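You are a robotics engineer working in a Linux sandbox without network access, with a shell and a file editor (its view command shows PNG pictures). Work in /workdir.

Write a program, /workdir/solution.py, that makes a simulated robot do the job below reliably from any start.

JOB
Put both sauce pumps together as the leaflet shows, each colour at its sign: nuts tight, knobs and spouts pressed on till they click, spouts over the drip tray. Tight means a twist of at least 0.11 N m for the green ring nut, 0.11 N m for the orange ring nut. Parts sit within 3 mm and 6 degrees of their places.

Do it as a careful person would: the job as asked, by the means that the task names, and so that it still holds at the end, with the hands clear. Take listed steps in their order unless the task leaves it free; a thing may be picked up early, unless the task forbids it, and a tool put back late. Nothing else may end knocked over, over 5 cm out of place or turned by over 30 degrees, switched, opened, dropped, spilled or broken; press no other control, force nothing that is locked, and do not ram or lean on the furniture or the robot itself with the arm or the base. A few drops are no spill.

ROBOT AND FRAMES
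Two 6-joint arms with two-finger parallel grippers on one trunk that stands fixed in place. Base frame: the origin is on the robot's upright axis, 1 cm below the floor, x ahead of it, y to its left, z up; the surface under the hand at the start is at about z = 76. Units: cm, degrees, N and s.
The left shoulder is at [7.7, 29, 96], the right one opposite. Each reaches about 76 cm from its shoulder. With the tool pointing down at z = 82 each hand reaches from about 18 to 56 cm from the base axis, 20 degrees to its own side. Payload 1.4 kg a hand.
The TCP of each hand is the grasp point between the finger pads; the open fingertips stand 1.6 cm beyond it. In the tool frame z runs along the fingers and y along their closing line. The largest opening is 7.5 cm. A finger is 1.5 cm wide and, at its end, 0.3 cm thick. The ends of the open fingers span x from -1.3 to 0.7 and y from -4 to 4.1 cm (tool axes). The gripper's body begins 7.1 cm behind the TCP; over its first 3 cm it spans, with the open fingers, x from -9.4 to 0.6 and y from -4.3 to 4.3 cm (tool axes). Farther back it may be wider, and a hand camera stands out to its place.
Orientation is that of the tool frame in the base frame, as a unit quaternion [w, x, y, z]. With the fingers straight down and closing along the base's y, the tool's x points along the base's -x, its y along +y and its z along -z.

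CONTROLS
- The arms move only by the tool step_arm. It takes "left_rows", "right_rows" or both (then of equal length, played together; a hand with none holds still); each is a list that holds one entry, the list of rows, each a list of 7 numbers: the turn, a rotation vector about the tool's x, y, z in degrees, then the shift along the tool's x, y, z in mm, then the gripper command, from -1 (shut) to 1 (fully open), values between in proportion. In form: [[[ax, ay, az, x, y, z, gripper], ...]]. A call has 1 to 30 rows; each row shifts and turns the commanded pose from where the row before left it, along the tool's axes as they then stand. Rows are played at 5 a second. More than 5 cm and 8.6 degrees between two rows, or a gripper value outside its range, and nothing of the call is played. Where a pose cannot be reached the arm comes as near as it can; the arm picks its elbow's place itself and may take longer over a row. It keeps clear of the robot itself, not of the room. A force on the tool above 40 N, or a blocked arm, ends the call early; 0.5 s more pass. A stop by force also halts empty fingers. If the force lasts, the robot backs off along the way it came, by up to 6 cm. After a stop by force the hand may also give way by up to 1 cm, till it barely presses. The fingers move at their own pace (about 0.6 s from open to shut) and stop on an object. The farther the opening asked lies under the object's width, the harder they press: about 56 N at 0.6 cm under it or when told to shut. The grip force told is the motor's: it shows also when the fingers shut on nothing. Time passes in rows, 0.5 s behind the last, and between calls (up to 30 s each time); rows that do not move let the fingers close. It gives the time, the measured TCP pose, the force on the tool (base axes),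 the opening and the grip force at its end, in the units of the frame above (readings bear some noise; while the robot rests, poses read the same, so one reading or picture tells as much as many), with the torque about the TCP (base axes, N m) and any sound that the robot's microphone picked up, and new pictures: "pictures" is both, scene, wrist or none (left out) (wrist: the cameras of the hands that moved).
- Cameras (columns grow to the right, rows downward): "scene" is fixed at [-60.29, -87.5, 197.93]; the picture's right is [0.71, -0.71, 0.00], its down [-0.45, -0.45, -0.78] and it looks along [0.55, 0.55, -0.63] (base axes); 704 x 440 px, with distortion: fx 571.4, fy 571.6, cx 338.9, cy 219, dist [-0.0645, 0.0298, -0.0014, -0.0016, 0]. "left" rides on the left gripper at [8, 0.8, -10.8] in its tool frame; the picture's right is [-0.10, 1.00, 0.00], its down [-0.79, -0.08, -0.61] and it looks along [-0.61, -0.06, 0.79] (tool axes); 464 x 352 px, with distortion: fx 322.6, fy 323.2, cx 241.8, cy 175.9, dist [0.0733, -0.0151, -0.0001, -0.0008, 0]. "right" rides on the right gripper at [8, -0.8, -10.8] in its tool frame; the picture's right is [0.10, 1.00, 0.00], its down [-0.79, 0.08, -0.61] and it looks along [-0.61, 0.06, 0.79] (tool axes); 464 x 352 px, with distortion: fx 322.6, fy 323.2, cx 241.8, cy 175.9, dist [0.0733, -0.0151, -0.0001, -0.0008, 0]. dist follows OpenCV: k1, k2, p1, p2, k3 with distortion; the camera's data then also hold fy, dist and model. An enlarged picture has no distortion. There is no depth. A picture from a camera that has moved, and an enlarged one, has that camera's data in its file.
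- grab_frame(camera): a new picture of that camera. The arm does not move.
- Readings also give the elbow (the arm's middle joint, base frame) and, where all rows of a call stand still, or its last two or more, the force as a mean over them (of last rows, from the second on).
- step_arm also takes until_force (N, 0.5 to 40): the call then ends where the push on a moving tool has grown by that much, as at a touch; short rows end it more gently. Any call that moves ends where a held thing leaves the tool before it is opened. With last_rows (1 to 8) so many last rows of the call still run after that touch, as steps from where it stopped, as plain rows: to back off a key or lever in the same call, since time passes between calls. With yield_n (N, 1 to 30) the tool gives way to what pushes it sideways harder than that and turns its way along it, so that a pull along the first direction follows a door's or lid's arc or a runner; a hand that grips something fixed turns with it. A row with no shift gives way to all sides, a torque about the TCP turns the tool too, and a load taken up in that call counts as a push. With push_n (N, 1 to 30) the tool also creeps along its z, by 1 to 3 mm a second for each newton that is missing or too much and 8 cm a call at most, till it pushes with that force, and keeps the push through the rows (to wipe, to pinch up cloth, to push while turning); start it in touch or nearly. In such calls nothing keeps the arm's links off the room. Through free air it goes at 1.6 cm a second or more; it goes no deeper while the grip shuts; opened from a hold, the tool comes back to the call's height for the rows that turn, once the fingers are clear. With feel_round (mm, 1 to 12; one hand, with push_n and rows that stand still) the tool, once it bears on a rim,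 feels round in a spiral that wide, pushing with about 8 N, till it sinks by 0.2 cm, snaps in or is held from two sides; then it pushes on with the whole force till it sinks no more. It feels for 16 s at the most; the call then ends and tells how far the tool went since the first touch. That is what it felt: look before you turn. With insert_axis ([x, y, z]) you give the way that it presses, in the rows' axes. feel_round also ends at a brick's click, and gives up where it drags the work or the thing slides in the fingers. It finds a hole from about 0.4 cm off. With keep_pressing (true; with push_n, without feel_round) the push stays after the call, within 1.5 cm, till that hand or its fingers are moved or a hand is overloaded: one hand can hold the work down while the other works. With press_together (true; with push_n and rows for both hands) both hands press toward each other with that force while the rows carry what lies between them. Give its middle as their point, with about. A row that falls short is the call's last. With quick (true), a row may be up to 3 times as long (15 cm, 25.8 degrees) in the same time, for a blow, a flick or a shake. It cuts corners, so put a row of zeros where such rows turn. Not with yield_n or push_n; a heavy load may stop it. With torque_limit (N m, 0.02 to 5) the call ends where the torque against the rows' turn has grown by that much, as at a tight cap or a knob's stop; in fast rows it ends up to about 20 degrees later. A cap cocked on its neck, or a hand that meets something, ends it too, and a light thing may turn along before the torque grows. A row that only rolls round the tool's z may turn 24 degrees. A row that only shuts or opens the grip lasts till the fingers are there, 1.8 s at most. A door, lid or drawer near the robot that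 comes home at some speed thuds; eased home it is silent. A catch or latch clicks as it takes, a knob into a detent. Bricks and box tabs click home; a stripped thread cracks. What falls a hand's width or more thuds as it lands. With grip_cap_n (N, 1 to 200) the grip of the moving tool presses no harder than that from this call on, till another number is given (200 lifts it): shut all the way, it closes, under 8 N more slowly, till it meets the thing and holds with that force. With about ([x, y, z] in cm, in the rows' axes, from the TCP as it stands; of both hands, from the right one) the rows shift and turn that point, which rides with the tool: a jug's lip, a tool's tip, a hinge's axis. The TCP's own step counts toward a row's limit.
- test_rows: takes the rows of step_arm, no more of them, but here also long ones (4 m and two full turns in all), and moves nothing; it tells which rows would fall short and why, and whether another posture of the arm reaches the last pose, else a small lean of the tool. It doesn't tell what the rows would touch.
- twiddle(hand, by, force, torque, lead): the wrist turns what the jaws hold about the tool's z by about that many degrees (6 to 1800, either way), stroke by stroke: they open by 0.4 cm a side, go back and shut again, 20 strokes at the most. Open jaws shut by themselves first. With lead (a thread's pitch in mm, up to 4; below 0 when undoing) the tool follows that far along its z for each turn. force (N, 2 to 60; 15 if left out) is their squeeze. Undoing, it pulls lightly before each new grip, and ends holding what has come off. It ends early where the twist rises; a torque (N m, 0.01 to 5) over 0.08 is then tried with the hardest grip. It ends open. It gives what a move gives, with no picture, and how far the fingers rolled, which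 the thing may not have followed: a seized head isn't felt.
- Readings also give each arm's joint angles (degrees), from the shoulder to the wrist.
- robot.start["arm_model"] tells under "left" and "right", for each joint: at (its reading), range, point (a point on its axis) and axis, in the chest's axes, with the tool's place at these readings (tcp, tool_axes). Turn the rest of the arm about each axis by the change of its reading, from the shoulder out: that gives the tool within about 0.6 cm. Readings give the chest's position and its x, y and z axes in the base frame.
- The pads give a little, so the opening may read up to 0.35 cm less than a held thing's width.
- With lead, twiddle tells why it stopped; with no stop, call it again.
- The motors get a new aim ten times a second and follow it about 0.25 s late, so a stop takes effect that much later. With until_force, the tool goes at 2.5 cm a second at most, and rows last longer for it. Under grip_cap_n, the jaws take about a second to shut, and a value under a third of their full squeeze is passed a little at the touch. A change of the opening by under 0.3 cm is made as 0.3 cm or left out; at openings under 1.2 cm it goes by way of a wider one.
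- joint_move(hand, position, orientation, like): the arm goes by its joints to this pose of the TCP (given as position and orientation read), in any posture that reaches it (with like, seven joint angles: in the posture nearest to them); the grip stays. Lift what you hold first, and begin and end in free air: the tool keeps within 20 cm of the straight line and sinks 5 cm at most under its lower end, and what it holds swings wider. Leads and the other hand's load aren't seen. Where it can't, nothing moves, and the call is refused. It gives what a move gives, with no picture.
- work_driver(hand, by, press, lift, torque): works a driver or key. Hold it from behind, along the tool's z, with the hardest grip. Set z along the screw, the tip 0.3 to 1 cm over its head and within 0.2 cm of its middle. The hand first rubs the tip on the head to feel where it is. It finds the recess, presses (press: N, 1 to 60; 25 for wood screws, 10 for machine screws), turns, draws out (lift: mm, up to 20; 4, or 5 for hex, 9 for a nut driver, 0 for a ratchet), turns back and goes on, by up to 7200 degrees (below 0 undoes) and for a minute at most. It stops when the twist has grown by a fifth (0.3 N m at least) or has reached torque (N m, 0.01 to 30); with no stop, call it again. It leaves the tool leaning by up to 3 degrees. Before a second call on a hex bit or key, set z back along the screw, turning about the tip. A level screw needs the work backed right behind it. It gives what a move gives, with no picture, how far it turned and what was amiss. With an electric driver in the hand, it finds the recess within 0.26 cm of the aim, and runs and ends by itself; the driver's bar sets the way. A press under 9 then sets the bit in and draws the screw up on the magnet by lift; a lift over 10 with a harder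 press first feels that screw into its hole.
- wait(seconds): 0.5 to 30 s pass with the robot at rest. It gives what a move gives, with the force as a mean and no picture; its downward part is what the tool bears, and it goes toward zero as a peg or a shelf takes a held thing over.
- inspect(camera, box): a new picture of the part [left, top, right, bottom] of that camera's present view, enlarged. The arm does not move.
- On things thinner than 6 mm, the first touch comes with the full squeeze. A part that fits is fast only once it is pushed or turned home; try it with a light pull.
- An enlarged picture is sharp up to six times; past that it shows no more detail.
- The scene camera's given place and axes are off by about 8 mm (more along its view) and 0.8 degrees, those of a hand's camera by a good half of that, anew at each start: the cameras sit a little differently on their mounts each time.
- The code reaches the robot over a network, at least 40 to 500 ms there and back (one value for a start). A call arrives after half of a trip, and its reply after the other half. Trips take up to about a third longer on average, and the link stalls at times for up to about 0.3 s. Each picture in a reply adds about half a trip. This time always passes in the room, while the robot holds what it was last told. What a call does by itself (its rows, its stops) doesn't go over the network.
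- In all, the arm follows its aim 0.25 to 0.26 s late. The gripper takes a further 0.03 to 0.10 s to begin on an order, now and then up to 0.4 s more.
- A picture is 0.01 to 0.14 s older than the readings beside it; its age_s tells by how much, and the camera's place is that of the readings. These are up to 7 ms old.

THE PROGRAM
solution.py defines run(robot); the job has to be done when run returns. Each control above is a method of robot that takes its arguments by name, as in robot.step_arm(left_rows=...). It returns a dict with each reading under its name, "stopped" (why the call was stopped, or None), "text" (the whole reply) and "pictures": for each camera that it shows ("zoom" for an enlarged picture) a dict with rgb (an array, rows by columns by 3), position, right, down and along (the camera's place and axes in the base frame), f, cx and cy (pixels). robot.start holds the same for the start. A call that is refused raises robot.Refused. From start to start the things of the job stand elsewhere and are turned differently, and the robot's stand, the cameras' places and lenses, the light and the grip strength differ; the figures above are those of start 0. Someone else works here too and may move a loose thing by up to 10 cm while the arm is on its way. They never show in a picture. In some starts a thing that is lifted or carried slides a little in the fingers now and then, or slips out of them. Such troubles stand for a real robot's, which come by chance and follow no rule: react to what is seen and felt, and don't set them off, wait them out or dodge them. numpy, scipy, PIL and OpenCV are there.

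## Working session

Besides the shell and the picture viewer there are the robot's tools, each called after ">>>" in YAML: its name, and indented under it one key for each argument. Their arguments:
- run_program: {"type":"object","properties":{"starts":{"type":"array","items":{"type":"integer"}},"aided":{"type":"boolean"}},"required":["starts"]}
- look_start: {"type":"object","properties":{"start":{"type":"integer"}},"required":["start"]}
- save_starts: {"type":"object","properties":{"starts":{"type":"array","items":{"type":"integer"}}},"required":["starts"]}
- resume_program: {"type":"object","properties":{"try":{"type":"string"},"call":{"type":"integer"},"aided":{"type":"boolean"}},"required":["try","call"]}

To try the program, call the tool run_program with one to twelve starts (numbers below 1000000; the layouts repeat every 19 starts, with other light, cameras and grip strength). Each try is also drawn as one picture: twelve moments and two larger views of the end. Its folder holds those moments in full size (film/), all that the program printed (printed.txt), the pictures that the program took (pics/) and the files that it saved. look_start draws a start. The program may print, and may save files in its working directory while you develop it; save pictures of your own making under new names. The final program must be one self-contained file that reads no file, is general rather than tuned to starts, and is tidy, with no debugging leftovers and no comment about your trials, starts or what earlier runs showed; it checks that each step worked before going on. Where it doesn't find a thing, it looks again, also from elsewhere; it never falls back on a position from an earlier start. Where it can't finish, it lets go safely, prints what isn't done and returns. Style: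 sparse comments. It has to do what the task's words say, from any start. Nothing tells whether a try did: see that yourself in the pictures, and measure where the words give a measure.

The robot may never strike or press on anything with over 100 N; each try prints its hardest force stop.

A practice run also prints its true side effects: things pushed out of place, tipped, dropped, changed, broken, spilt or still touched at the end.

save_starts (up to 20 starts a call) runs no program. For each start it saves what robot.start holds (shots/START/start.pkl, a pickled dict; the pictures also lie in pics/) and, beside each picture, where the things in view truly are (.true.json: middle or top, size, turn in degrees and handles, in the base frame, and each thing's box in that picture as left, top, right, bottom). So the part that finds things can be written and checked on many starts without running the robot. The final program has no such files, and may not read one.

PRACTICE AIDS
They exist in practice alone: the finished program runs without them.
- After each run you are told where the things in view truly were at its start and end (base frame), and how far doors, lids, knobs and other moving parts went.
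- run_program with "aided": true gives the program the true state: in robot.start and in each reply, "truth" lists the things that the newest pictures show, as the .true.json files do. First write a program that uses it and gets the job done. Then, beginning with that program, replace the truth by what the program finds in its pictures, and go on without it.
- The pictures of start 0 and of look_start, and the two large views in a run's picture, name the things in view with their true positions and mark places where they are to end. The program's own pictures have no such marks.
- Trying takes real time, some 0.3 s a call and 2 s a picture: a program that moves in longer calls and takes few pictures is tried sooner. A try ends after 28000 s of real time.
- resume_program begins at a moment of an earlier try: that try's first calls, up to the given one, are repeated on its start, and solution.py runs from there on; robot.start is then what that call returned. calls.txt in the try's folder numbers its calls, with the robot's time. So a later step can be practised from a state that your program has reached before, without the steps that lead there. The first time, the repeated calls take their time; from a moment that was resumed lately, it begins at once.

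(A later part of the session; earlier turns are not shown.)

```bash
cd /workdir && cat src/e_world.py src/d_vision.py
```

```text
# ---------------------------------------------------------------- where things are

@dataclasses.dataclass
class Fit:
    change: np.ndarray
    P: np.ndarray
    outlines: list

    def score(self, thing):
        """The share of the edges of a thing and its load that were found."""
        group = [o for o in self.outlines if o.thing.rests_on(thing)]
        return sum(o.support * len(o.pixel) for o in group) / (sum(len(o.pixel) for o in group) + 20)

    def proof(self, thing, unseen=0.0):
        return max((o.proof() for o in self.outlines if o.thing is thing), default=unseen)


class Frame:
    """A pose relative to its parent; its error takes six entries of the world's state."""

    def __init__(self, world, name, parent, T, sigma, shape=None):
        self.world, self.name, self.shape, self.at = world, name, shape, world.reserve()
        self.lost = False
        world.frames.append(self)
        self.put(parent, T, sigma)

    def put(self, parent, T, sigma, about=np.eye(4)):
        self.parent, self.T = parent, T
        self.world.fade(self.at, 0, sigma, about)

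    def loosen(self, sigma, about=np.eye(4)):
        self.world.fade(self.at, 1, sigma, about)

    def pose(self):
        return self.parent.pose() @ self.T if self.parent else self.T

    def known(self):
        return not self.lost and (not self.parent or self.parent.known())

    def rests_on(self, other):
        return self is other or bool(self.parent) and self.parent.rests_on(other)

    def locate(self, change, known):
        """The pose after a change of the state, and how it moves with the state."""
        if self not in known:
            T = nudged(self.T, change[self.at])
            base, H = self.parent.locate(change, known) if self.parent else (np.eye(4), np.zeros((6, len(change))))
            H = adjoint(inv(T)) @ H
            H[:, self.at] += np.eye(6)
            known[self] = base @ T, H
        return known[self]

    def correct(self, change):
        self.T = nudged(self.T, change[self.at])


class Tool(Frame):
    """The true hand: the joints as read, plus a lasting bias and a drift with posture, less the backlash."""

    def __init__(self, world, name, kinematics, q):
        super().__init__(world, name, None, None, np.radians([2.0] * 6), hand_shape())
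        self.kinematics, self.q, self.q_seen, self.way = kinematics, q, np.zeros(6), np.ones(6)
        self.bias, self.drift, self.backlash = np.zeros((3, 6))
        self.drift_at, self.backlash_at = world.reserve(), world.reserve()
        world.fade(self.backlash_at, 0, np.radians([0.15] * 6))

    def links(self):
        return self.q - self.way * self.backlash

    def pose(self):
        return self.kinematics.tool(self.links() + self.bias + self.drift)

    def joints(self, T):
        return self.kinematics.joints(T) - self.bias - self.drift

    def locate(self, change, known):
        if self not in known:
            q = self.links() + self.bias + self.drift + change[self.at] + change[self.drift_at] - self.way * change[self.backlash_at]
            T, H = self.kinematics.tool(q), np.zeros((6, len(change)))
            J = self.kinematics.jacobian(q, T)
            H[:, self.at], H[:, self.drift_at], H[:, self.backlash_at] = J, J, -J * self.way
            known[self] = T, H
        return known[self]

    def correct(self, change):
        self.bias, self.drift = self.bias + change[self.at], self.drift + change[self.drift_at]
        self.backlash = self.backlash + change[self.backlash_at]

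    def wander(self):
        travel = norm(self.q - self.q_seen)
        if travel > 0.001:
            keep = np.exp(-travel - 0.03)
            self.world.fade(self.drift_at, keep, np.radians([0.3] * 6) * np.sqrt(1 - keep ** 2))
            self.drift, self.q_seen = keep * self.drift, self.q


class Outline:
    """The edges of one thing as they should appear in a picture."""

    def __init__(self, thing, picture, known, chosen=None):
        (C, H_camera), (T, H_thing) = picture.camera.locate(None, known), thing.locate(None, known)
        M = inv(C) @ T
        self.thing, self.picture, self.H = thing, picture, H_thing - adjoint(inv(M)) @ H_camera
        points, along, real = thing.shape.edges(inv(M)[:3, 3])
        if chosen is None:
            pixel = picture.project(apply(M, points))
            chosen = np.flatnonzero(real & picture.holds(pixel))
            cell = pixel[chosen] // 3 @ [1, 500] + 250000 * thing.shape.samples[chosen, 9]
            chosen = chosen[np.unique(cell, return_index=True)[1]]
        points, along = points[chosen], along[chosen] @ M[:3, :3].T
        seen = apply(M, points)
        flat, scale = seen[:, :2] / seen[:, 2:], picture.f / seen[:, 2]
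        self.chosen, self.pixel, self.range = chosen, picture.project(seen), norm(seen)
        self.normal = unit(along[:, :2] - flat * along[:, 2:])[:, ::-1] * [1, -1]
        push = np.c_[self.normal, -(self.normal * flat).sum(1)] * scale[:, None] @ M[:3, :3]
        self.J = np.c_[push, np.cross(points, push)]
        curve, slack, self.shade = thing.shape.samples[chosen, 9:].T
        self.floor = np.hypot(0.6, slack * scale)
        self.curves = np.unique(curve)[:, None] == curve
        self.axis = unit(picture.project(apply(M, Z)) - picture.project(M[:3, 3]))

    def match(self, materials, P, looseness):
        picture, shade, scale = self.picture, self.shade, self.picture.f / self.range
        self.coiled = self.thing.shape.wiry and scale.mean() > 20
        if self.coiled:
            picture = picture.coils(scale.mean() * self.axis)
        elif self.thing.shape.wiry:
            shade = 0 * shade
        spread = np.sqrt(np.abs((self.J @ (self.H @ P @ self.H.T) * self.J).sum(1)))
        self.spread = np.minimum(spread, np.minimum(20, 0.8 * scale))
        sigma = np.hypot(self.floor, looseness * self.spread)
        materials[1, shade < 0] = ANY
        self.offsets, self.quality = picture.crossings(self.pixel, self.normal, sigma, materials, shade)

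    def weigh(self, change, looseness):
        """What the matched edges tell of the thing's pose before the camera, as information."""
        sigma = np.hypot(self.floor, looseness * self.spread)
        miss = self.offsets - (self.J @ (self.H @ change))[:, None]
        likely = self.quality * np.exp(-(miss / sigma[:, None]) ** 2 / 3)
        total = likely.sum(1) + 1e-9
        trust = self.trust = total / (total + 0.1)
        self.support = trust.sum() / (len(trust) + 4)
        weight = trust / sigma ** 2 * np.clip(5 * self.support - 0.8, 1e-6, 1)
        rows = np.c_[self.J, (likely * miss).sum(1) / total]
        # the points of one curve share most of their error
        shared = self.curves @ (weight[:, None] * rows)
        firmness = self.curves @ weight + 2 * self.curves.sum(1) / (self.curves @ sigma ** 2)
        A = rows.T @ (weight[:, None] * rows) - shared.T @ (shared / firmness[:, None])
        A = np.linalg.solve(np.eye(6) + A[:6, :6] * play(0.008, 0.008, 0.08, 0.08) ** 2, A[:6])
        return self.H.T @ A[:, :6] @ self.H, self.H.T @ A[:, 6]

    def proof(self):
        """The share of the edges that were found, along the direction in which it is least."""
        if self.coiled:
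            return 1.15 * self.support
        a = np.arange(8) * np.pi / 8
        facing = (self.normal @ [np.cos(a), np.sin(a)]) ** 4
        share = ((self.trust @ facing + 8 * self.support) / (facing.sum(0) + 8)).min()
        if isinstance(self.thing.shape, Sphere):
            sectors = np.unique(np.degrees(np.arctan2(*self.normal.T)) // 30)
            share *= 0.9 * len(sectors) / 12 * self.picture.glitters(self.pixel)
        return share


class World:
    """A Kalman filter over the poses of all things and the errors of both arms and cameras."""

    def __init__(self):
        self.frames, self.P = [], np.zeros((0, 0))
        self.table = Frame(self, "table", None, shift(z=75.5), play(z=1.5))

    def reserve(self):
        self.P = np.pad(self.P, (0, 6))
        return slice(len(self.P) - 6, len(self.P))

    def fade(self, at, keep, sigma, about=np.eye(4)):
        self.P[at] *= keep
        self.P[:, at] *= keep
        self.P[at, at] += adjoint(about) * sigma ** 2 @ adjoint(about).T

    def things(self):
        return [frame for frame in self.frames if frame.shape and frame.known()]

    def locate(self, change=None):
        known = {}
        for frame in self.frames:
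            frame.locate(np.zeros(len(self.P)) if change is None else change, known)
        return known

    def cast(self, known, things, eye, rays, owners=-1):
        """Depth, material and index of the first of things that each ray meets."""
        depth, material, index = np.full(len(rays), np.inf), np.full(len(rays), ANY), np.full(len(rays), -1)
        for i, thing in enumerate(things):
            T = known[thing][0]
            local = apply(inv(T), eye), rays @ T[:3, :3], np.full(len(rays), thing.shape.fringe) * (owners != i)
            for solid in thing.shape.solids:
                reach = solid.depth(*local)
                nearer = reach < depth
                depth[nearer], material[nearer], index[nearer] = reach[nearer], solid.material, i
        return depth, material, index

    def outlines(self, picture, known, things):
        """Each thing's unhidden edges, with the materials to either side of them."""
        C = known[picture.camera][0]
        drafts = [Outline(thing, picture, known) for thing in things]
        owner = np.concatenate([np.full(len(o.pixel), i) for i, o in enumerate(drafts)])
        far = np.concatenate([o.range for o in drafts])
        pixels = np.vstack([o.pixel + k * o.normal for k in (0, -2.5, 2.5) for o in drafts])
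        hits = self.cast(known, things, C[:3, 3], picture.rays(pixels) @ C[:3, :3].T, np.tile(owner, 3))
        depth, material, index = (a.reshape(3, -1) for a in hits)
        shown = (depth[0] > far - 0.15) & ((index == owner) | (depth > far - 1)).all(0)
        for i, draft in enumerate(drafts):
            keep = shown[owner == i]
            if keep.sum() > 5:
                yield Outline(draft.thing, picture, known, draft.chosen[keep]), material[1:, shown & (owner == i)]

    def fit(self, pictures, skip=(), change=None, width=1.0):
        """Moves the state until the edges lie on those of the pictures, matching ever more narrowly."""
        change = np.zeros(len(self.P)) if change is None else change
        for step in range(12):
            looseness = width * 0.68 ** step
            if step % 4 == 0:
                matched_at, known, outlines = change, self.locate(change), []
                for picture in pictures:
                    for outline, materials in self.outlines(picture, known, self.things()):
                        if outline.thing not in [*skip, *picture.skip]:
                            outline.match(materials, self.P, looseness)
                            outlines.append(outline)
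            A, b = np.zeros_like(self.P), np.zeros(len(self.P))
            for outline in outlines:
                more = outline.weigh(change - matched_at, looseness)
                A, b = A + more[0], b + more[1]
            P = np.linalg.solve(np.eye(len(A)) + self.P @ A, self.P)
            change = P @ (b + A @ change)
        return Fit(change, (P + P.T) / 2, outlines)

    def accept(self, fit):
        self.P = fit.P
        for frame in self.frames:
            frame.correct(fit.change)

    def floor(self, xy):
        """The points on which a thing would stand at these places."""
        points = np.c_[xy, np.full(len(xy), self.table.T[2, 3])]
        for thing in self.things():
            for low, high, height in thing.shape.floors:
                local = apply(inv(thing.pose()), points)[:, :2]
                points[:, 2] = np.maximum(points[:, 2], ((local > low) & (local < high)).all(1) * (thing.pose()[2, 3] + height))
        return points

    def gap(self, points, things):
        """How near the points come to any of the things; below zero, how deep into one."""
        centre, least = points.mean(0), 3.0
        reach = norm(points - centre).max() + least
        for thing in things:
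            to_thing = inv(thing.pose())
            local, middle = apply(to_thing, points), apply(to_thing, centre)
            for solid in thing.shape.solids:
                if norm(middle - solid.centre) < solid.radius + reach:
                    least = min(least, solid.distance(local).min())
        return least

    def sightings(self, picture, thing, places, turns, step, count):
        """The poses, of those given, at which a thing and its load best explain the picture."""
        known, things = self.locate(), self.things()
        group = [other for other in things if other.rests_on(thing)]
        C, T = known[picture.camera][0], known[thing][0]
        ray = C[:3, :3] @ picture.rays(picture.size[None] * [0.5, 0.3])[0]
        distance = (np.median(places[:, 2]) - C[2, 3]) / min(ray[2], -0.3)
        middle = C[:3, 3] + distance * ray

        width, height = picture.size // 4
        coarse = picture.rays(4.0 * np.mgrid[:width, :height].T.reshape(-1, 2) + 1.5) @ C[:3, :3].T
        depth, behind, _ = self.cast(known, [other for other in things if other not in group], C[:3, 3], coarse)
        hits = C[:3, 3] + coarse * np.minimum(depth, 999)[:, None]
        covered = np.isfinite(depth) & (hits[:, 2] > self.floor(hits[:, :2])[:, 2] + 0.4)
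        maps = picture.evidence(max(1.0, 0.6 * step * picture.f / distance))
        for layer, image in enumerate(maps):
            image[cv2.resize(np.uint8(covered | (behind == layer)).reshape(height, width), tuple(picture.size)) > 0] = 0.1
        maps[:, [0, -1]] = maps[:, :, [0, -1]] = 0.1

        scores, random, offsets = [], np.random.default_rng(0), np.float32(C[:3, :3].T @ (places - middle).T)
        for R in turns:
            trial = {**known, **{f: (pose(middle) @ R @ inv(T) @ known[f][0], known[f][1]) for f in group}}
            points, layers, number = [], [], max(25, 100 // len(group))
            for outline, _ in self.outlines(picture, trial, group):
                some = random.permutation(len(outline.pixel))[:number]
                direction = np.round(np.arctan2(*outline.normal[some, ::-1].T) * 8 / np.pi).astype(int) % 8
                rays = unit(apply(trial[outline.thing][0], random.choice(outline.thing.shape.cloud, len(some))) - C[:3, 3])
                depth, material, _ = self.cast(trial, group, C[:3, 3], rays)
                points += [picture.rays(outline.pixel[some]) * outline.range[some, None], rays @ C[:3, :3] * depth[:, None]]
                layers += [len(CHROMA) + direction, material]
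            points, layers = np.vstack(points), np.concatenate(layers)
            x, y, z = map(np.add.outer, np.float32(points[layers != ANY].T), offsets)
            u, v = (np.clip(a / z * float(picture.f) + float(centre + 0.5), 0, int(size - 1)).astype(np.int32)
                    for a, centre, size in zip((x, y), picture.centre, picture.size))
            scores.append(maps.take((np.int32(layers[layers != ANY, None]) * maps.shape[1] + v) * maps.shape[2] + u).mean(0))
        scores, best = np.array(scores), []
        for _ in range(count):
            i, j = np.unravel_index(scores.argmax(), scores.shape)
            best.append((scores[i, j], pose(places[j]) @ turns[i]))
            alike = [norm(log_rot(R[:3, :3].T @ turns[i][:3, :3])) < 0.6 for R in turns]
            scores[np.outer(alike, norm(places - places[j]) < 0.8 + step)] = -1
        return best

    def guess(self, picture, thing, T):
        """The likeliest change of the state that makes a thing appear at T."""
        H = Outline(thing, picture, self.locate()).H
        noise = np.diag(play(0.2, 0.2, 10, 0.5) ** 2)
        return self.P @ H.T @ np.linalg.solve(H @ self.P @ H.T + noise, between(thing.pose(), T))


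# ---------------------------------------------------------------- pictures

def blur(image, sigma):
    return cv2.GaussianBlur(image.astype(np.float32), (0, 0), sigma)


def pixels_at(image, where):
    return cv2.remap(image, where.astype(np.float32), None, cv2.INTER_LINEAR)


class Picture:
    def __init__(self, data, camera, skip=()):
        self.camera, self.skip, self.f, self.centre = camera, skip, data["f"], np.array([data["cx"], data["cy"]])
        rgb = blur(np.asarray(data["rgb"]), 0.8)
        self.size = np.array(rgb.shape[1::-1])
        self.whiteness = np.log(rgb.min(-1) + 20)
        self.chroma = np.log((rgb[..., ::2] + 8) / (rgb[..., 1:2] + 8))
        mixed = rgb @ np.float32([[0.33, 0.9, 0.3], [0.34, -0.9, 0.3], [0.33, 0, -0.6]])
        self.brightness = mixed[..., 0] + 30
        level = 32 * blur(self.brightness, 8)[..., None]
        self.gx, self.gy = cv2.Scharr(mixed, -1, 1, 0) / level, cv2.Scharr(mixed, -1, 0, 1) / level
        self.grain = max(0.005, 2 * np.percentile(norm(self.gx), 30))

    def project(self, points):
        return points[..., :2] / np.maximum(points[..., 2:], 0.1) * self.f + self.centre

    def rays(self, pixels):
        return unit(np.c_[(pixels - self.centre) / self.f, np.ones(len(pixels))])

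    def holds(self, pixels):
        return ((pixels > 4) & (pixels < self.size - 5)).all(-1)

    def crossings(self, pixel, normal, sigma, materials, shade):
        """The likeliest edges along each normal: their offsets and how well they suit."""
        reach = int(2.5 * sigma.max()) + 3
        steps = np.arange(-reach, reach + 1)
        line = pixel[:, None] + steps[:, None] * normal[:, None]
        tangent = normal[:, None, ::-1] * [-1, 1]
        gx, gy = (sum(pixels_at(g, line + k * tangent) for k in (-1.5, 0, 1.5)) / 3 for g in (self.gx, self.gy))
        nx, ny = np.float32(normal.T[:, :, None, None])
        across = gx * nx + gy * ny
        strength, askew = norm(across), norm(gy * nx - gx * ny)[:, 1:-1]
        before, here, after = strength[:, :-2], strength[:, 1:-1], strength[:, 2:]
        quality = ((here > before) & (here >= after) & (askew < 0.5 * here)) * np.sqrt(np.clip((here - self.grain) / 0.04, 0, 1))
        quality *= np.where(shade[:, None] * across[:, 1:-1, 0] < 0, 0.2, 1)

        seen = [pixels_at(self.chroma, line[:, 1:-1] + k * normal[:, None]) for k in (-2.5, 2.5)]
        due = CHROMA[materials][:, :, None]
        contrast = norm(due[1] - due[0])
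        step = norm(seen[1] - seen[0] - 0.8 * (due[1] - due[0])) / (0.18 + np.where(contrast, 0.3 * contrast, 0.6 * norm(due[0])))
        misfit = sum(np.nan_to_num(m) ** 2 for m in (step, norm(seen[0] - due[0]) / 0.45, norm(seen[1] - due[1]) / 0.45))
        quality *= np.exp(-misfit / 2)

        offset = steps[1:-1] + np.clip(0.5 * (before - after) / (before - 2 * here + after - 1e-9), -0.5, 0.5)
        best = np.argsort(-quality * np.exp(-(offset / sigma[:, None]) ** 2 / 4), axis=1)[:, :5]
        return np.take_along_axis(offset, best, 1), np.take_along_axis(quality, best, 1)

    def coils(self, axis):
        """The same view, with edges only round the patches where fine wires cross an axis (given in pixels a cm)."""
        def filtered(image, operation, length, width):
            half = int(length * norm(axis) / 2) + 2
            grid = np.mgrid[-half:half + 1, -half:half + 1].T @ [unit(axis), unit(axis)[::-1] * [1, -1]]
            kernel = (np.abs(grid) <= np.maximum(np.multiply([length, width], norm(axis) / 2), [1.5, 0.5])).all(-1)
            return cv2.morphologyEx(image, operation, np.uint8(kernel))

        fine = np.log(filtered(self.brightness, cv2.MORPH_CLOSE, 0.42, 0) / filtered(self.brightness, cv2.MORPH_OPEN, 0.42, 0))
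        patches = np.clip((fine - 0.025 - 1.5 * np.percentile(fine, 30)) / 0.08, 0, 1)
        patches = blur(filtered(filtered(patches, cv2.MORPH_CLOSE, 0.45, 0.1), cv2.MORPH_OPEN, 0.65, 0.25), 1)
        view = copy.copy(self)
        view.gx, view.gy = (cv2.Scharr(np.dstack([patches] * 3), -1, *order) / 220 for order in ((1, 0), (0, 1)))
        return view

    def glitters(self, outline):
        """Whether polished metal shows inside an outline."""
        mask = cv2.fillConvexPoly(np.zeros(self.whiteness.shape, np.uint8), cv2.convexHull(np.int32(outline)), 1) > 0
        white, chroma = self.whiteness[mask], self.chroma[mask]
        usual, bright = np.percentile(white, [40, 96])
        return bright - usual > 0.25 and norm(chroma[white >= bright].mean(0)) < 0.25

    def evidence(self, tolerance):
        """Maps of how much each pixel speaks for each material, then for edges of eight directions."""
        maps = [blur(np.nan_to_num(np.exp(-(norm(self.chroma - c) / 0.3) ** 2)), tolerance) for c in CHROMA]
        glints = np.clip(4 * (self.whiteness - blur(self.whiteness, 4)), 0, 1) * maps[GREY]
        maps[SHINY] = blur(cv2.dilate(glints, np.ones((7, 7))), tolerance)
        for a in np.arange(8) * np.pi / 8:
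            edge = norm(self.gx * np.cos(a) + self.gy * np.sin(a)) - 1.5 * norm(self.gy * np.cos(a) - self.gx * np.sin(a))
            edge = np.clip((edge - self.grain) / 0.03, 0, 1)
            maps.append(np.hypot(1, 0.8 * tolerance) * (blur(edge, tolerance) - 0.7 * blur(edge, 4 * tolerance + 3)))
        return np.array(maps)
```

```bash
cd /workdir && cat src/f_arm.py src/i_plan.py; cat dev/replay.py; cat dev/x_fall.py; cat /tmp/t5.py
```

```text
# ---------------------------------------------------------------- moving an arm

FULL_OPENING = 7.5
PAD = shift(z=1.0)
STIFFNESS = np.array([80, 80, 80, 17, 17, 17])
RUN_UP = np.radians([0.8, 1.2, 1.2, 1.3, 1.5, 1.5])


class Trouble(Exception):
    pass


def raised(T, height):
    return shift(z=height) @ T


def line(A, B, step=3.0):
    d = between(A, B)
    n = int(max(norm(d[:3]) / step, np.degrees(norm(d[3:])) / (2 * step))) + 1
    return [nudged(A, d * i / n) for i in range(1, n + 1)]


class Arm:
    """Drives the true hand along a path, leading each joint by as much as its friction holds it back."""

    def __init__(self, robot, world, hand):
        self.robot, self.world, self.hand, self.side = robot, world, hand, SIDE[hand]
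        self.kinematics = Kinematics(robot.start, hand)
        self.command = self.pose_in(robot.start)
        self.tool = Tool(world, hand + " hand", self.kinematics, self.kinematics.joints(self.command))
        lens = robot.start["pictures"][hand]
        axes = Rotation.from_matrix(np.transpose([lens["right"], lens["down"], lens["along"]])).as_matrix()
        mount = inv(self.command) @ pose(lens["position"], axes)
        self.camera = Frame(world, hand + " camera", self.tool, mount, play(0.4, 0.4, 0.6, 0.6))
        self.view = Picture(lens, self.camera)
        self.fingers = {way: Frame(world, hand + " finger", self.tool, shift(), play(0.02, 0.02, 1.5, 1.5), finger_shape(way))
                        for way in (1, -1)}
        self.width, self.opening, self.sighted, self.clicks = 0.0, FULL_OPENING, False, 0
        self.friction, self.partner = np.radians([0.3, 0.7, 0.7, 0.7, 0.6, 0.4]), None
        self.extreme, self.aim = self.tool.q, self.tool.q
        self.read(robot.start)

    def pose_in(self, reply):
        quaternion = np.roll(reply[self.hand + "_orientation"], -1)
        return pose(reply[self.hand + "_position"], Rotation.from_quat(quaternion).as_matrix())

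    def read(self, reply):
        self.reply, self.tool.q = reply, self.kinematics.joints(self.pose_in(reply))
        self.force, self.torque = np.array(reply[self.hand + "_wrist_force"]), np.array(reply[self.hand + "_wrist_torque"])
        width = reply[self.hand + "_gripper_width"]
        for way, finger in self.fingers.items():
            finger.T = shift(y=way * (width - self.width) / 2) @ finger.T
        self.width = width

    def send(self, commands, **options):
        rows = []
        for command in commands:
            for T in line(self.command, command, 4.2):
                d, self.command = between(self.command, T), T
                rows.append(np.r_[np.degrees(d[3:]), 10 * d[:3], 2 * self.opening / FULL_OPENING - 1].tolist())
        for i in range(0, len(rows), 30):
            try:
                self.read(self.robot.step_arm(**{self.hand + "_rows": [rows[i:i + 30]]}, **options))
            except self.robot.Refused as refusal:
                self.reply = {**self.reply, "stopped": str(refusal), "text": ""}
            self.clicks += any(sound in self.reply["text"] for sound in ("snap", "click"))
            if norm(between(self.partner.pose_in(self.reply), self.partner.pose_in(self.partner.reply))) > 0.08:
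                self.partner.read(self.reply)
            if self.reply["stopped"]:
                self.command, self.aim = self.pose_in(self.reply), self.tool.q
                raise Trouble(self.reply["stopped"])

    def run(self, joints, free=True, strain=0.0):
        """In free air, where the joints come to rest also tells where the command truly is."""
        tool, before, commands = self.tool, self.tool.links(), []
        for q, extra in zip(joints, np.broadcast_to(strain, (len(joints), 6))):
            tool.way = np.where((self.extreme - q) * tool.way > np.radians(0.1), -tool.way, tool.way)
            self.extreme, self.aim = np.where((q - self.extreme) * tool.way > 0, q, self.extreme), q
            commands.append(self.led(q + extra))
        self.send(commands)
        if free:
            error = tool.links() - self.aim
            sliding = ((tool.links() - np.vstack([before, joints])) * tool.way).max(0) > np.radians(0.25)
            self.command = self.led(self.aim + (sliding | (error * tool.way < 0)) * (error - 0.5 * np.clip(error, -0.003, 0.003)))

    def led(self, q):
        return self.kinematics.tool(q + self.tool.way * (self.friction + self.tool.backlash))

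    def follow(self, path, free=True):
        self.run([self.tool.joints(T) for T in path], free)

    def goal(self):
        return self.kinematics.tool(self.aim + self.tool.bias + self.tool.drift)

    def move(self, T, step=3.0, free=True):
        self.follow(line(self.goal(), T, step), free)

    def reach(self, T, tolerance):
        """Moves slowly to T, corrects what it falls short, and tells how far off it stays."""
        for _ in range(3):
            self.move(T, 0.45)
            miss = norm((self.tool.pose() - T) @ PAD[:, 3])
            if miss < tolerance or self.force[2] > 6:
                break
        return miss

    def gauge_friction(self):
        middle, lags = self.aim, []
        for way in (1, -1):
            swing = way * np.radians([2.5, 3, -3, 3, 3, 3])
            self.run([middle - swing] * 2 + list(np.linspace(middle - swing, middle, 10)), free=False)
            lags.append((self.kinematics.joints(self.command) - self.tool.q) * self.tool.way)
        self.friction = np.clip(np.mean(lags, 0), 0.002, 0.06)
        self.command = self.led(self.tool.links())

    def settle(self, T, tolerance, point=(0, 0, 1)):
        """Eases down to T with every joint already sliding the way it must go on down."""
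        q, above = self.tool.joints(T), self.tool.joints(raised(T, 1.2))
        start = above - np.where(q - above > -1e-3, RUN_UP, -RUN_UP)
        for attempt in range(4):
            self.run([self.tool.joints(raised(self.goal(), 0.8)), start] + [q + (start - q) * s * s for s in np.linspace(1, 0, 11)])
            error = apply(self.tool.pose(), point) - apply(T, point)
            if norm(error * [1, 1, 0.4]) < tolerance * (1 + 0.2 * attempt):
                return

    def grip(self, opening, force=None):
        self.opening = min(opening, FULL_OPENING)
        self.send([self.command] * (6 if force else 3), **({"grip_cap_n": force} if force else {}))

    def strain(self, T, point, force, twist=0.0):
        """How far the joints must be led past T to push down at a point and twist about the vertical."""
        J = self.kinematics.jacobian(self.kinematics.joints(T), pose(point))
        return np.array([0, 0, -force / 100, 0, 0, twist]) @ J / STIFFNESS

    def bear(self, T, point, force, radius=0.0, twist=0.0):
        """Presses straight down at a point of the hand at T, rubbing round and twisting about it if asked."""
        circle = ring(radius, 0, 8)
        rub = [*circle, *(k * circle[i] for i in (0, 2) for k in (1, 0.3, -0.3, -1))] if radius else []
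        path = [pose(point + step) @ turn(Z, twist * np.sin(1.2 * i)) @ pose(-point) @ T for i, step in enumerate(rub)]
        self.run([self.tool.joints(P) for P in [T] * 2 + path + [T] * 2], False, self.strain(T, point, force))

    def margin(self, T):
        return self.kinematics.margin(self.tool.joints(T))

    def bones(self, q):
        ends = [frame[:3, 3] for frame in self.kinematics.frames(q)[2:5]] + list(apply(self.kinematics.tool(q), [(4, 0, -12), (0, 0, -3)]))
        return np.vstack([np.linspace(a, b, 8) for a, b in zip(ends, ends[1:])])

    def apart(self, T, other=None):
        """How far this arm, with its hand at T, is from the other: as that stands, or with its hand at a given pose."""
        q = self.partner.tool.q if other is None else self.partner.tool.joints(other)
        return norm(self.bones(self.tool.joints(T))[:, None] - self.partner.bones(q)).min()

    def obstacles(self, ignore=()):
        things = [thing for thing in self.world.things() if not thing.rests_on(self.tool) and thing not in ignore]
        return np.vstack([apply(thing.pose(), thing.shape.cloud) for thing in things])

    def room(self, T, cloud, opening=None, load=True):
        """The gap between the hand at T, with what it holds, and anything else."""
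        bodies = [(T, self.tool.shape, 0.7)]
        bodies += [(T @ shift(y=way * (opening or self.width) / 2), f.shape, 0) for way, f in self.fingers.items()]
        bodies += [(T @ part.T, part.shape, 0) for part in self.world.things() if load and isinstance(part, Part) and part.parent is self.tool]
        cloud, gap = cloud[norm(cloud - apply(T, (-2, 0, -6))) < 22], 3.0
        for B, shape, spare in bodies:
            local = apply(inv(B), cloud)
            for solid in shape.solids:
                near = local[norm(local - solid.centre) < solid.radius + 4]
                height = apply(B, solid.points)[:, 2].min() - self.world.table.T[2, 3]
                gap = min(gap, solid.distance(near).min(initial=height) - spare)
        return gap

    def routes(self, here, T):
        """Up, across and down, the lowest first; from under the leaflet the hand must draw back before it rises."""
        for back, level in itertools.product((0, 2.5, 6), min(here[2, 3], T[2, 3]) + np.arange(0, 30, 1.5)):
            start = shift(-back) @ here
            A, B = (raised(P, max(0, level - P[2, 3])) for P in (start, T))
            halfway = pose((A + B)[:3, 3] / 2, self.kinematics.tool((self.tool.joints(A) + self.tool.joints(B)) / 2)[:3, :3])
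            yield line(here, start, 2) + line(start, A, 2), [A] + line(A, halfway) + line(halfway, B) + [B]

    def detours(self, here, T):
        """Ways through a high and half folded posture."""
        for up, down, share, fold in itertools.product((8, 4, 0, 13), (0, 4, 9), (0.5, 0, 1), ((20, -15, 55), (0, -5, 50))):
            A, B = raised(here, up), raised(T, down)
            start, end = self.tool.joints(A), self.tool.joints(B)
            via = np.r_[start[0] + share * (end - start)[0], np.radians(fold), 0, 0]
            joints = np.vstack([np.linspace(a, b, int(12 * norm(a - b)) + 2) for a, b in ((start, via), (via, end))])
            yield line(here, A, 2), [self.kinematics.tool(q + self.tool.bias + self.tool.drift) for q in joints] + [B]

    def travel(self, T):
        here, cloud = self.goal(), self.obstacles()
        at_start = self.room(here, cloud)
        for gap, ways in ((2.0, self.routes), (1.0, self.routes), (0.4, self.routes), (0.4, self.detours), (-0.5, self.routes)):
            for away, across in ways(here, T):
                demands = [(P, gap) for P in across[-1:] + across] + [(P, min(gap, at_start - 0.3, 0.7)) for P in away]
                if all(self.margin(P) > -2 and self.apart(P) > 19 and self.room(P, cloud) > least for P, least in demands):
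                    self.follow(away + across)
                    if across[-1][2, 3] > T[2, 3] + 0.1:
                        self.move(T, 1.5)
                    return
        raise Trouble(f"no clear way for the {self.hand} hand")

    def rise_clear(self):
        cloud = self.obstacles()
        poses = [raised(self.goal(), height) for height in range(13)]
        self.move(max(poses, key=lambda T: min(self.room(T, cloud), 1.5) - (self.margin(T) < -2)), 0.6, free=False)

    def viewpoint(self, target, distance, yaw, lean, row=0.42):
        """A free and reachable pose, as near these angles as may be, with the target well in view."""
        cloud, ray = self.obstacles(), self.view.rays(self.view.centre[None] * [1, row])[0]
        offers = itertools.product(range(-60, 61, 10), range(-30, 41, 10), (0, 4, 8, 14))
        for swing, tip, farther in sorted(offers, key=lambda offer: norm(np.multiply(offer, [1, 1, 3]))):
            T = tool_pose(target, yaw + swing, lean + tip) @ pose(-apply(self.camera.T, ray * (distance + farther)))
            if self.margin(T) > 3 and T[0, 3] > 20 and self.apart(T) > 23 and self.room(T, cloud) > 2.5:
                return T
        raise Trouble(f"no place for the {self.hand} hand to look from")

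    def heading(self, point):
        x, y = point[:2] - self.kinematics.shoulder[:2]
        return np.degrees(np.arctan2(y, x))

    def picture(self, points=None, border=1.5):
        """A picture from this hand's camera, enlarged round the points if any are given."""
        size = self.view.size
        low, span = np.zeros(2), size
        if points is not None:
            seen = apply(inv(self.camera.pose()), points)
            pixels = np.clip(self.view.project(seen), 0, size)
            span = np.ptp(pixels, axis=0) + 2 * border * self.view.f / seen[:, 2].mean()
            span = size * np.clip((span / size).max(), 0.2, 1)
            low = np.clip((pixels.min(0) + pixels.max(0) - span) / 2, 0, size - span)
        reply = self.robot.inspect(camera=self.hand, box=np.r_[low, low + span].astype(int).tolist())
        self.tool.wander()
        self.partner.tool.wander()
        unsure = [self.partner] if self.sighted else [self, self.partner]
        return Picture(reply["pictures"]["zoom"], self.camera, [finger for arm in unsure for finger in arm.fingers.values()])


# ---------------------------------------------------------------- choosing a grasp

Plan = collections.namedtuple("Plan", "cost arm grasp width goal spare", defaults=[None])
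FINGER_RIM = np.r_[np.linspace((0.8, -1.6), (0.65, 1.6), 9), [(0.2, 1.6), (-0.3, 1.6)], np.linspace((-0.75, 1.6), (-4.1, -2.1), 12)]


def finger_rims(openings):
    return [(x, side * opening / 2, z) for x, z in FINGER_RIM for opening in openings for side in (1, -1)]


def remembered(method):
    """Keeps a planner's results for each arm and pose."""
    def lookup(self, arm, T, *more):
        key = method, arm, (T.round(2) + 0.0).tobytes(), more
        if key not in self.results:
            self.results[key] = method(self, arm, T, *more)
        return self.results[key]
    return lookup


class Planner:
    """Finds a grasp with which a part can be both taken and put where it is to go."""

    def __init__(self, scene, part):
        self.scene, self.part, self.results = scene, part, {}
        moving = [thing for thing in scene.world.things() if thing is part or any(thing.rests_on(arm.tool) for arm in scene.arms)]
        self.things, self.cloud = [thing for thing in scene.world.things() if thing not in moving], part.arm.obstacles(moving)

    def grasps(self, start):
        part, best, leans, setbacks = self.part, 15, range(-30, 66, 5), (0,)
        if lies(start):
            best, leans, setbacks = 65, [*range(45, 96, 5), 105, 120, *range(-120, -59, 15)], (0, 0.25, 0.5)
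        for grip in part.side_grips if lies(start) else part.kind.grips:
            for yaw, lean, back in itertools.product(range(0, 360, grip.every), leans, setbacks):
                grasp = tool_pose((grip.x, 0, grip.z), yaw, lean) @ shift(z=-back - part.higher) @ inv(PAD)
                _, slant, upward = (start @ grasp)[2, :3]
                if upward < -0.4 and abs(slant) < 0.6 and not (lies(start) and self.fouls(grasp, grip.width)):
                    cost = grip.penalty + abs(lean - best) - min(lean, 0) + 60 * abs(slant) + 30 * back
                    yield cost + 7 * abs(grip.x) + 2 * grip.x * np.cos(np.radians(yaw)), grasp, grip.width

    def fouls(self, grasp, width):
        rims = apply(grasp, finger_rims([width + 0.25]))
        return any(solid.distance(rims).min() < 0 for solid in self.part.shape.solids)

    @remembered
    def effort(self, arm, T, lift, twist):
        """How awkward it is for the hand to be at T, to rise from there and to twist either way."""
        heading = arm.heading(T[:3, 3])
        swing = abs(wrap(yaw_of(T @ turn(Z, 90)) - 90 - heading))
        if swing > 110 or arm.margin(T) < 1 or heading * arm.side < -35 and arm.apart(T, self.scene.parking(arm.partner)) < 22:
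            return np.inf
        pad = pose((T @ PAD)[:3, 3])
        margin = min(map(arm.margin, [raised(T, lift)] + [pad @ turn(Z, a) @ inv(pad) @ T for a in {-twist, 0, twist}]))
        return swing / 5 + 2 * max(0, 15 - margin) if margin > 1 else np.inf

    @remembered
    def room(self, arm, T, width, spare):
        """The least gap to anything else while the hand comes down to T and shuts."""
        swept = finger_rims(np.linspace(width + 0.25, width + spare + 0.6, 5))
        gap = self.scene.world.gap(apply(T, swept), self.things)
        for up, wider in ((0, spare), (3.5, 2 * spare)):
            gap = min(gap, arm.room(raised(T, up), self.cloud, min(width + wider, FULL_OPENING))) if gap > 0 else gap
        return gap

    def carry(self, start, goals, lift, twist=0):
        plans = []
        for (cost, grasp, width), arm in itertools.product(self.grasps(start), self.scene.arms):
            cost += self.effort(arm, start @ grasp, 8, 0) + 45 * (arm is not self.part.pump.arm)
            if cost < np.inf:
                plans += [Plan(cost + self.effort(arm, goal @ grasp, lift, twist), arm, grasp, width, goal) for goal in goals]
        plans = sorted((plan for plan in plans if plan.cost < np.inf), key=lambda plan: plan.cost)
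        for (gap, spare), plan in itertools.product(((0.2, 1.6), (0.15, 1.0), (0, 1.0)), plans):
            if all(self.room(plan.arm, T @ plan.grasp, plan.width, spare) > gap for T in (start, plan.goal)):
                return plan._replace(spare=spare)
        return None

    def to_seat(self, start):
        """A spout that lies is first just stood in its socket, whichever way it then points."""
        part, kind = self.part, self.part.kind
        spins = range(-90, 91, 15) if kind.period == 360 and lies(start) else range(0, 360, kind.period or 15)
        goals = [part.seat() @ shift(z=kind.release) @ turn(Z, spin) for spin in spins]
        return self.carry(start, goals, part.depth() + 2 - kind.release, 24 * (kind.fixing == "screws"))

    def vacant(self, place, posture):
        around, own = apply(inv(place), self.cloud), apply(posture, self.part.shape.cloud)[:, :2]
        around = around[around[:, 2] > 0.25, :2]
        return not ((around > own.min(0) - 0.6) & (around < own.max(0) + 0.6)).all(1).any()

    def to_stopover(self):
        """A way to a free place from which the part can be taken on to its seat."""
        part, start, period = self.part, self.part.pose(), self.part.kind.period
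        posture, yaws, spins = np.eye(4), (0, 30, -30, 90, -90) if period > 90 else (0,), range(0, 360, period or 15)
        if lies(start):
            posture, yaws, spins = max(part.falls, key=lambda T: T[2, :3] @ start[2, :3]), (90, -90, 0, 50, -50, 120, -120), (0,)
        places = [self.scene.station.pose() @ shift(-13.9, y) for y in (0, -4, 4)]
        for y, x, pump in itertools.product(range(-8, 11, 3), (-4, -8, 0, 4, 8, 12), self.scene.pumps):
            places.append(pump.tray.pose() @ shift(x, pump.arm.side * y))
        for place, yaw in itertools.product(places, yaws) if self.carry(start, [start], 5) else ():
            if self.vacant(place @ turn(Z, yaw), posture):
                rest = place @ turn(Z, yaw) @ posture
                plan = self.carry(start, [rest @ turn(Z, spin) for spin in spins], 5)
                if plan and self.to_seat(rest):
                    return plan
        raise Trouble(f"no way to take the {part.name}")
exec(open('/workdir/dev/lib.py').read()); exec(open('/workdir/dev/fake.py').read())
_h=open('/workdir/dev/hooks.py').read()
class DEV: calls=0
exec(_h[_h.index('def dev_state'):_h.index('_pi=Picture')]); exec(_h[_h.index('def short'):_h.index('_acc=')]); exec(_h[_h.index('def pp('):_h.index('def dev_wrap')])
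_sc={}
def load(run,i):
    run='/workdir/runs/'+run.replace('s','_start')
    if run not in _sc:
        r=Fake(0); r.start=pickle.load(open(run+'/start.pkl','rb')); _sc.clear(); _sc[run]=(globals().get('Job') or Scene)(r)
    sc=_sc[run]; d=pickle.load(open(f'{run}/looks/{int(i):04d}.pkl','rb')); dev_restore(sc,d['state'])
    rgb=cv2.imdecode(d['rgb'],1); pic=Picture({**d['data'],'rgb':rgb},sc.world.frames[d['cam']]); pic.rgb=rgb; pic.skip=[sc.world.frames[k] for k in d['skip']]; pic.truth=d['truth']
    return sc,pic
def looks(run): return sorted(int(f[-8:-4]) for f in glob.glob('/workdir/runs/'+run.replace('s','_start')+'/looks/*.pkl'))
def loadcp(run,i):
    sc,_=load(run,looks(run)[0]); dev_restore(sc,pickle.load(open('/workdir/runs/'+run.replace('s','_start')+f'/cp/{i:04d}.pkl','rb'))['state']); return sc
def why(sc,arm,T,opening=None,ignore=()):
    return {th.name:round(float(r),2) for th in sc.world.things() if not th.rests_on(arm.tool) and th not in ignore for r in [arm.room(T,apply(th.pose(),th.shape.cloud),opening)] if r<0.7}
_take=Job.take; DROPPED=set()
def take(s,part,plan):
    _take(s,part,plan)
    if part.kind.name in DROP and part not in DROPPED:
        DROPPED.add(part); arm=part.arm; c=pose((arm.goal()@PAD)[:3,3])
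        arm.move(shift(*DROP[part.kind.name][:3]*np.array([1,arm.side,1]))@c@turn(X,DROP[part.kind.name][3]*arm.side)@inv(c)@arm.goal(),1.5)
        with contextlib.suppress(Trouble): arm.grip(part.width+3)
        arm.grip(0,30); checkpoint(s,'dropped '+part.name); s.check_grip(part)
Job.take=take
_fetch=Job.fetch; ASK=set()
def fetch(s,part):
    _fetch(s,part)
    if part.kind.name=='spout' and not lies(part.origin) and part not in ASK: ASK.add(part); part.spin+=15
Job.fetch=fetch
def run(robot):
    try:
        sc=dev_job(robot)
        if 'FROM' not in globals(): sc.survey()
        exec(globals().get('PRE',''))
        pump=sc.pumps[int(sc.station.pose()[0,3]>SPLIT)]
        for name in NAMES:
            part=pump.parts[name]; checkpoint(sc,part.name); sc.install(part)
        checkpoint(sc,'end')
    except Exception: traceback.print_exc(file=sys.stdout)
    try: sc.withdraw()
    except Exception: traceback.print_exc(file=sys.stdout)
    print('real',time.time()-DEV.t0); print(' '*3000)
exec(open('/workdir/dev/replay.py').read())
ims=[]
for run,i,n in [('027s24',i,'green piston') for i in (404,406,408,410)]:
    sc,pic=load(run,i); part=[p for p in sc.parts if p.name==n][0]; last=part.pump.tray.pose(); part.lost=True; sc.world.accept(sc.fit(pic)); t=time.time()
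    C=list(sc.candidates(pic,part,disc(last[:3,3],20,0.25),last)); print(run,i,time.time()-t,last[:3,3],[(x['centre'],x['tilt']) for x in pic.truth or [] if n.split()[1] in x['name'] and 'green' in x['name']])
    best=(0,None)
    for T in C:
        part.set_down(T); f=sc.fit(pic); print('  ',pp(T),part.points().mean(0),round(f.proof(part),2))
        if f.proof(part)>best[0]: best=(f.proof(part),overlay(sc.world,pic,pic.rgb,1,'',f.change))
    ims.append(best[1] if best[0] else pic.rgb)
montage(ims,4)
```

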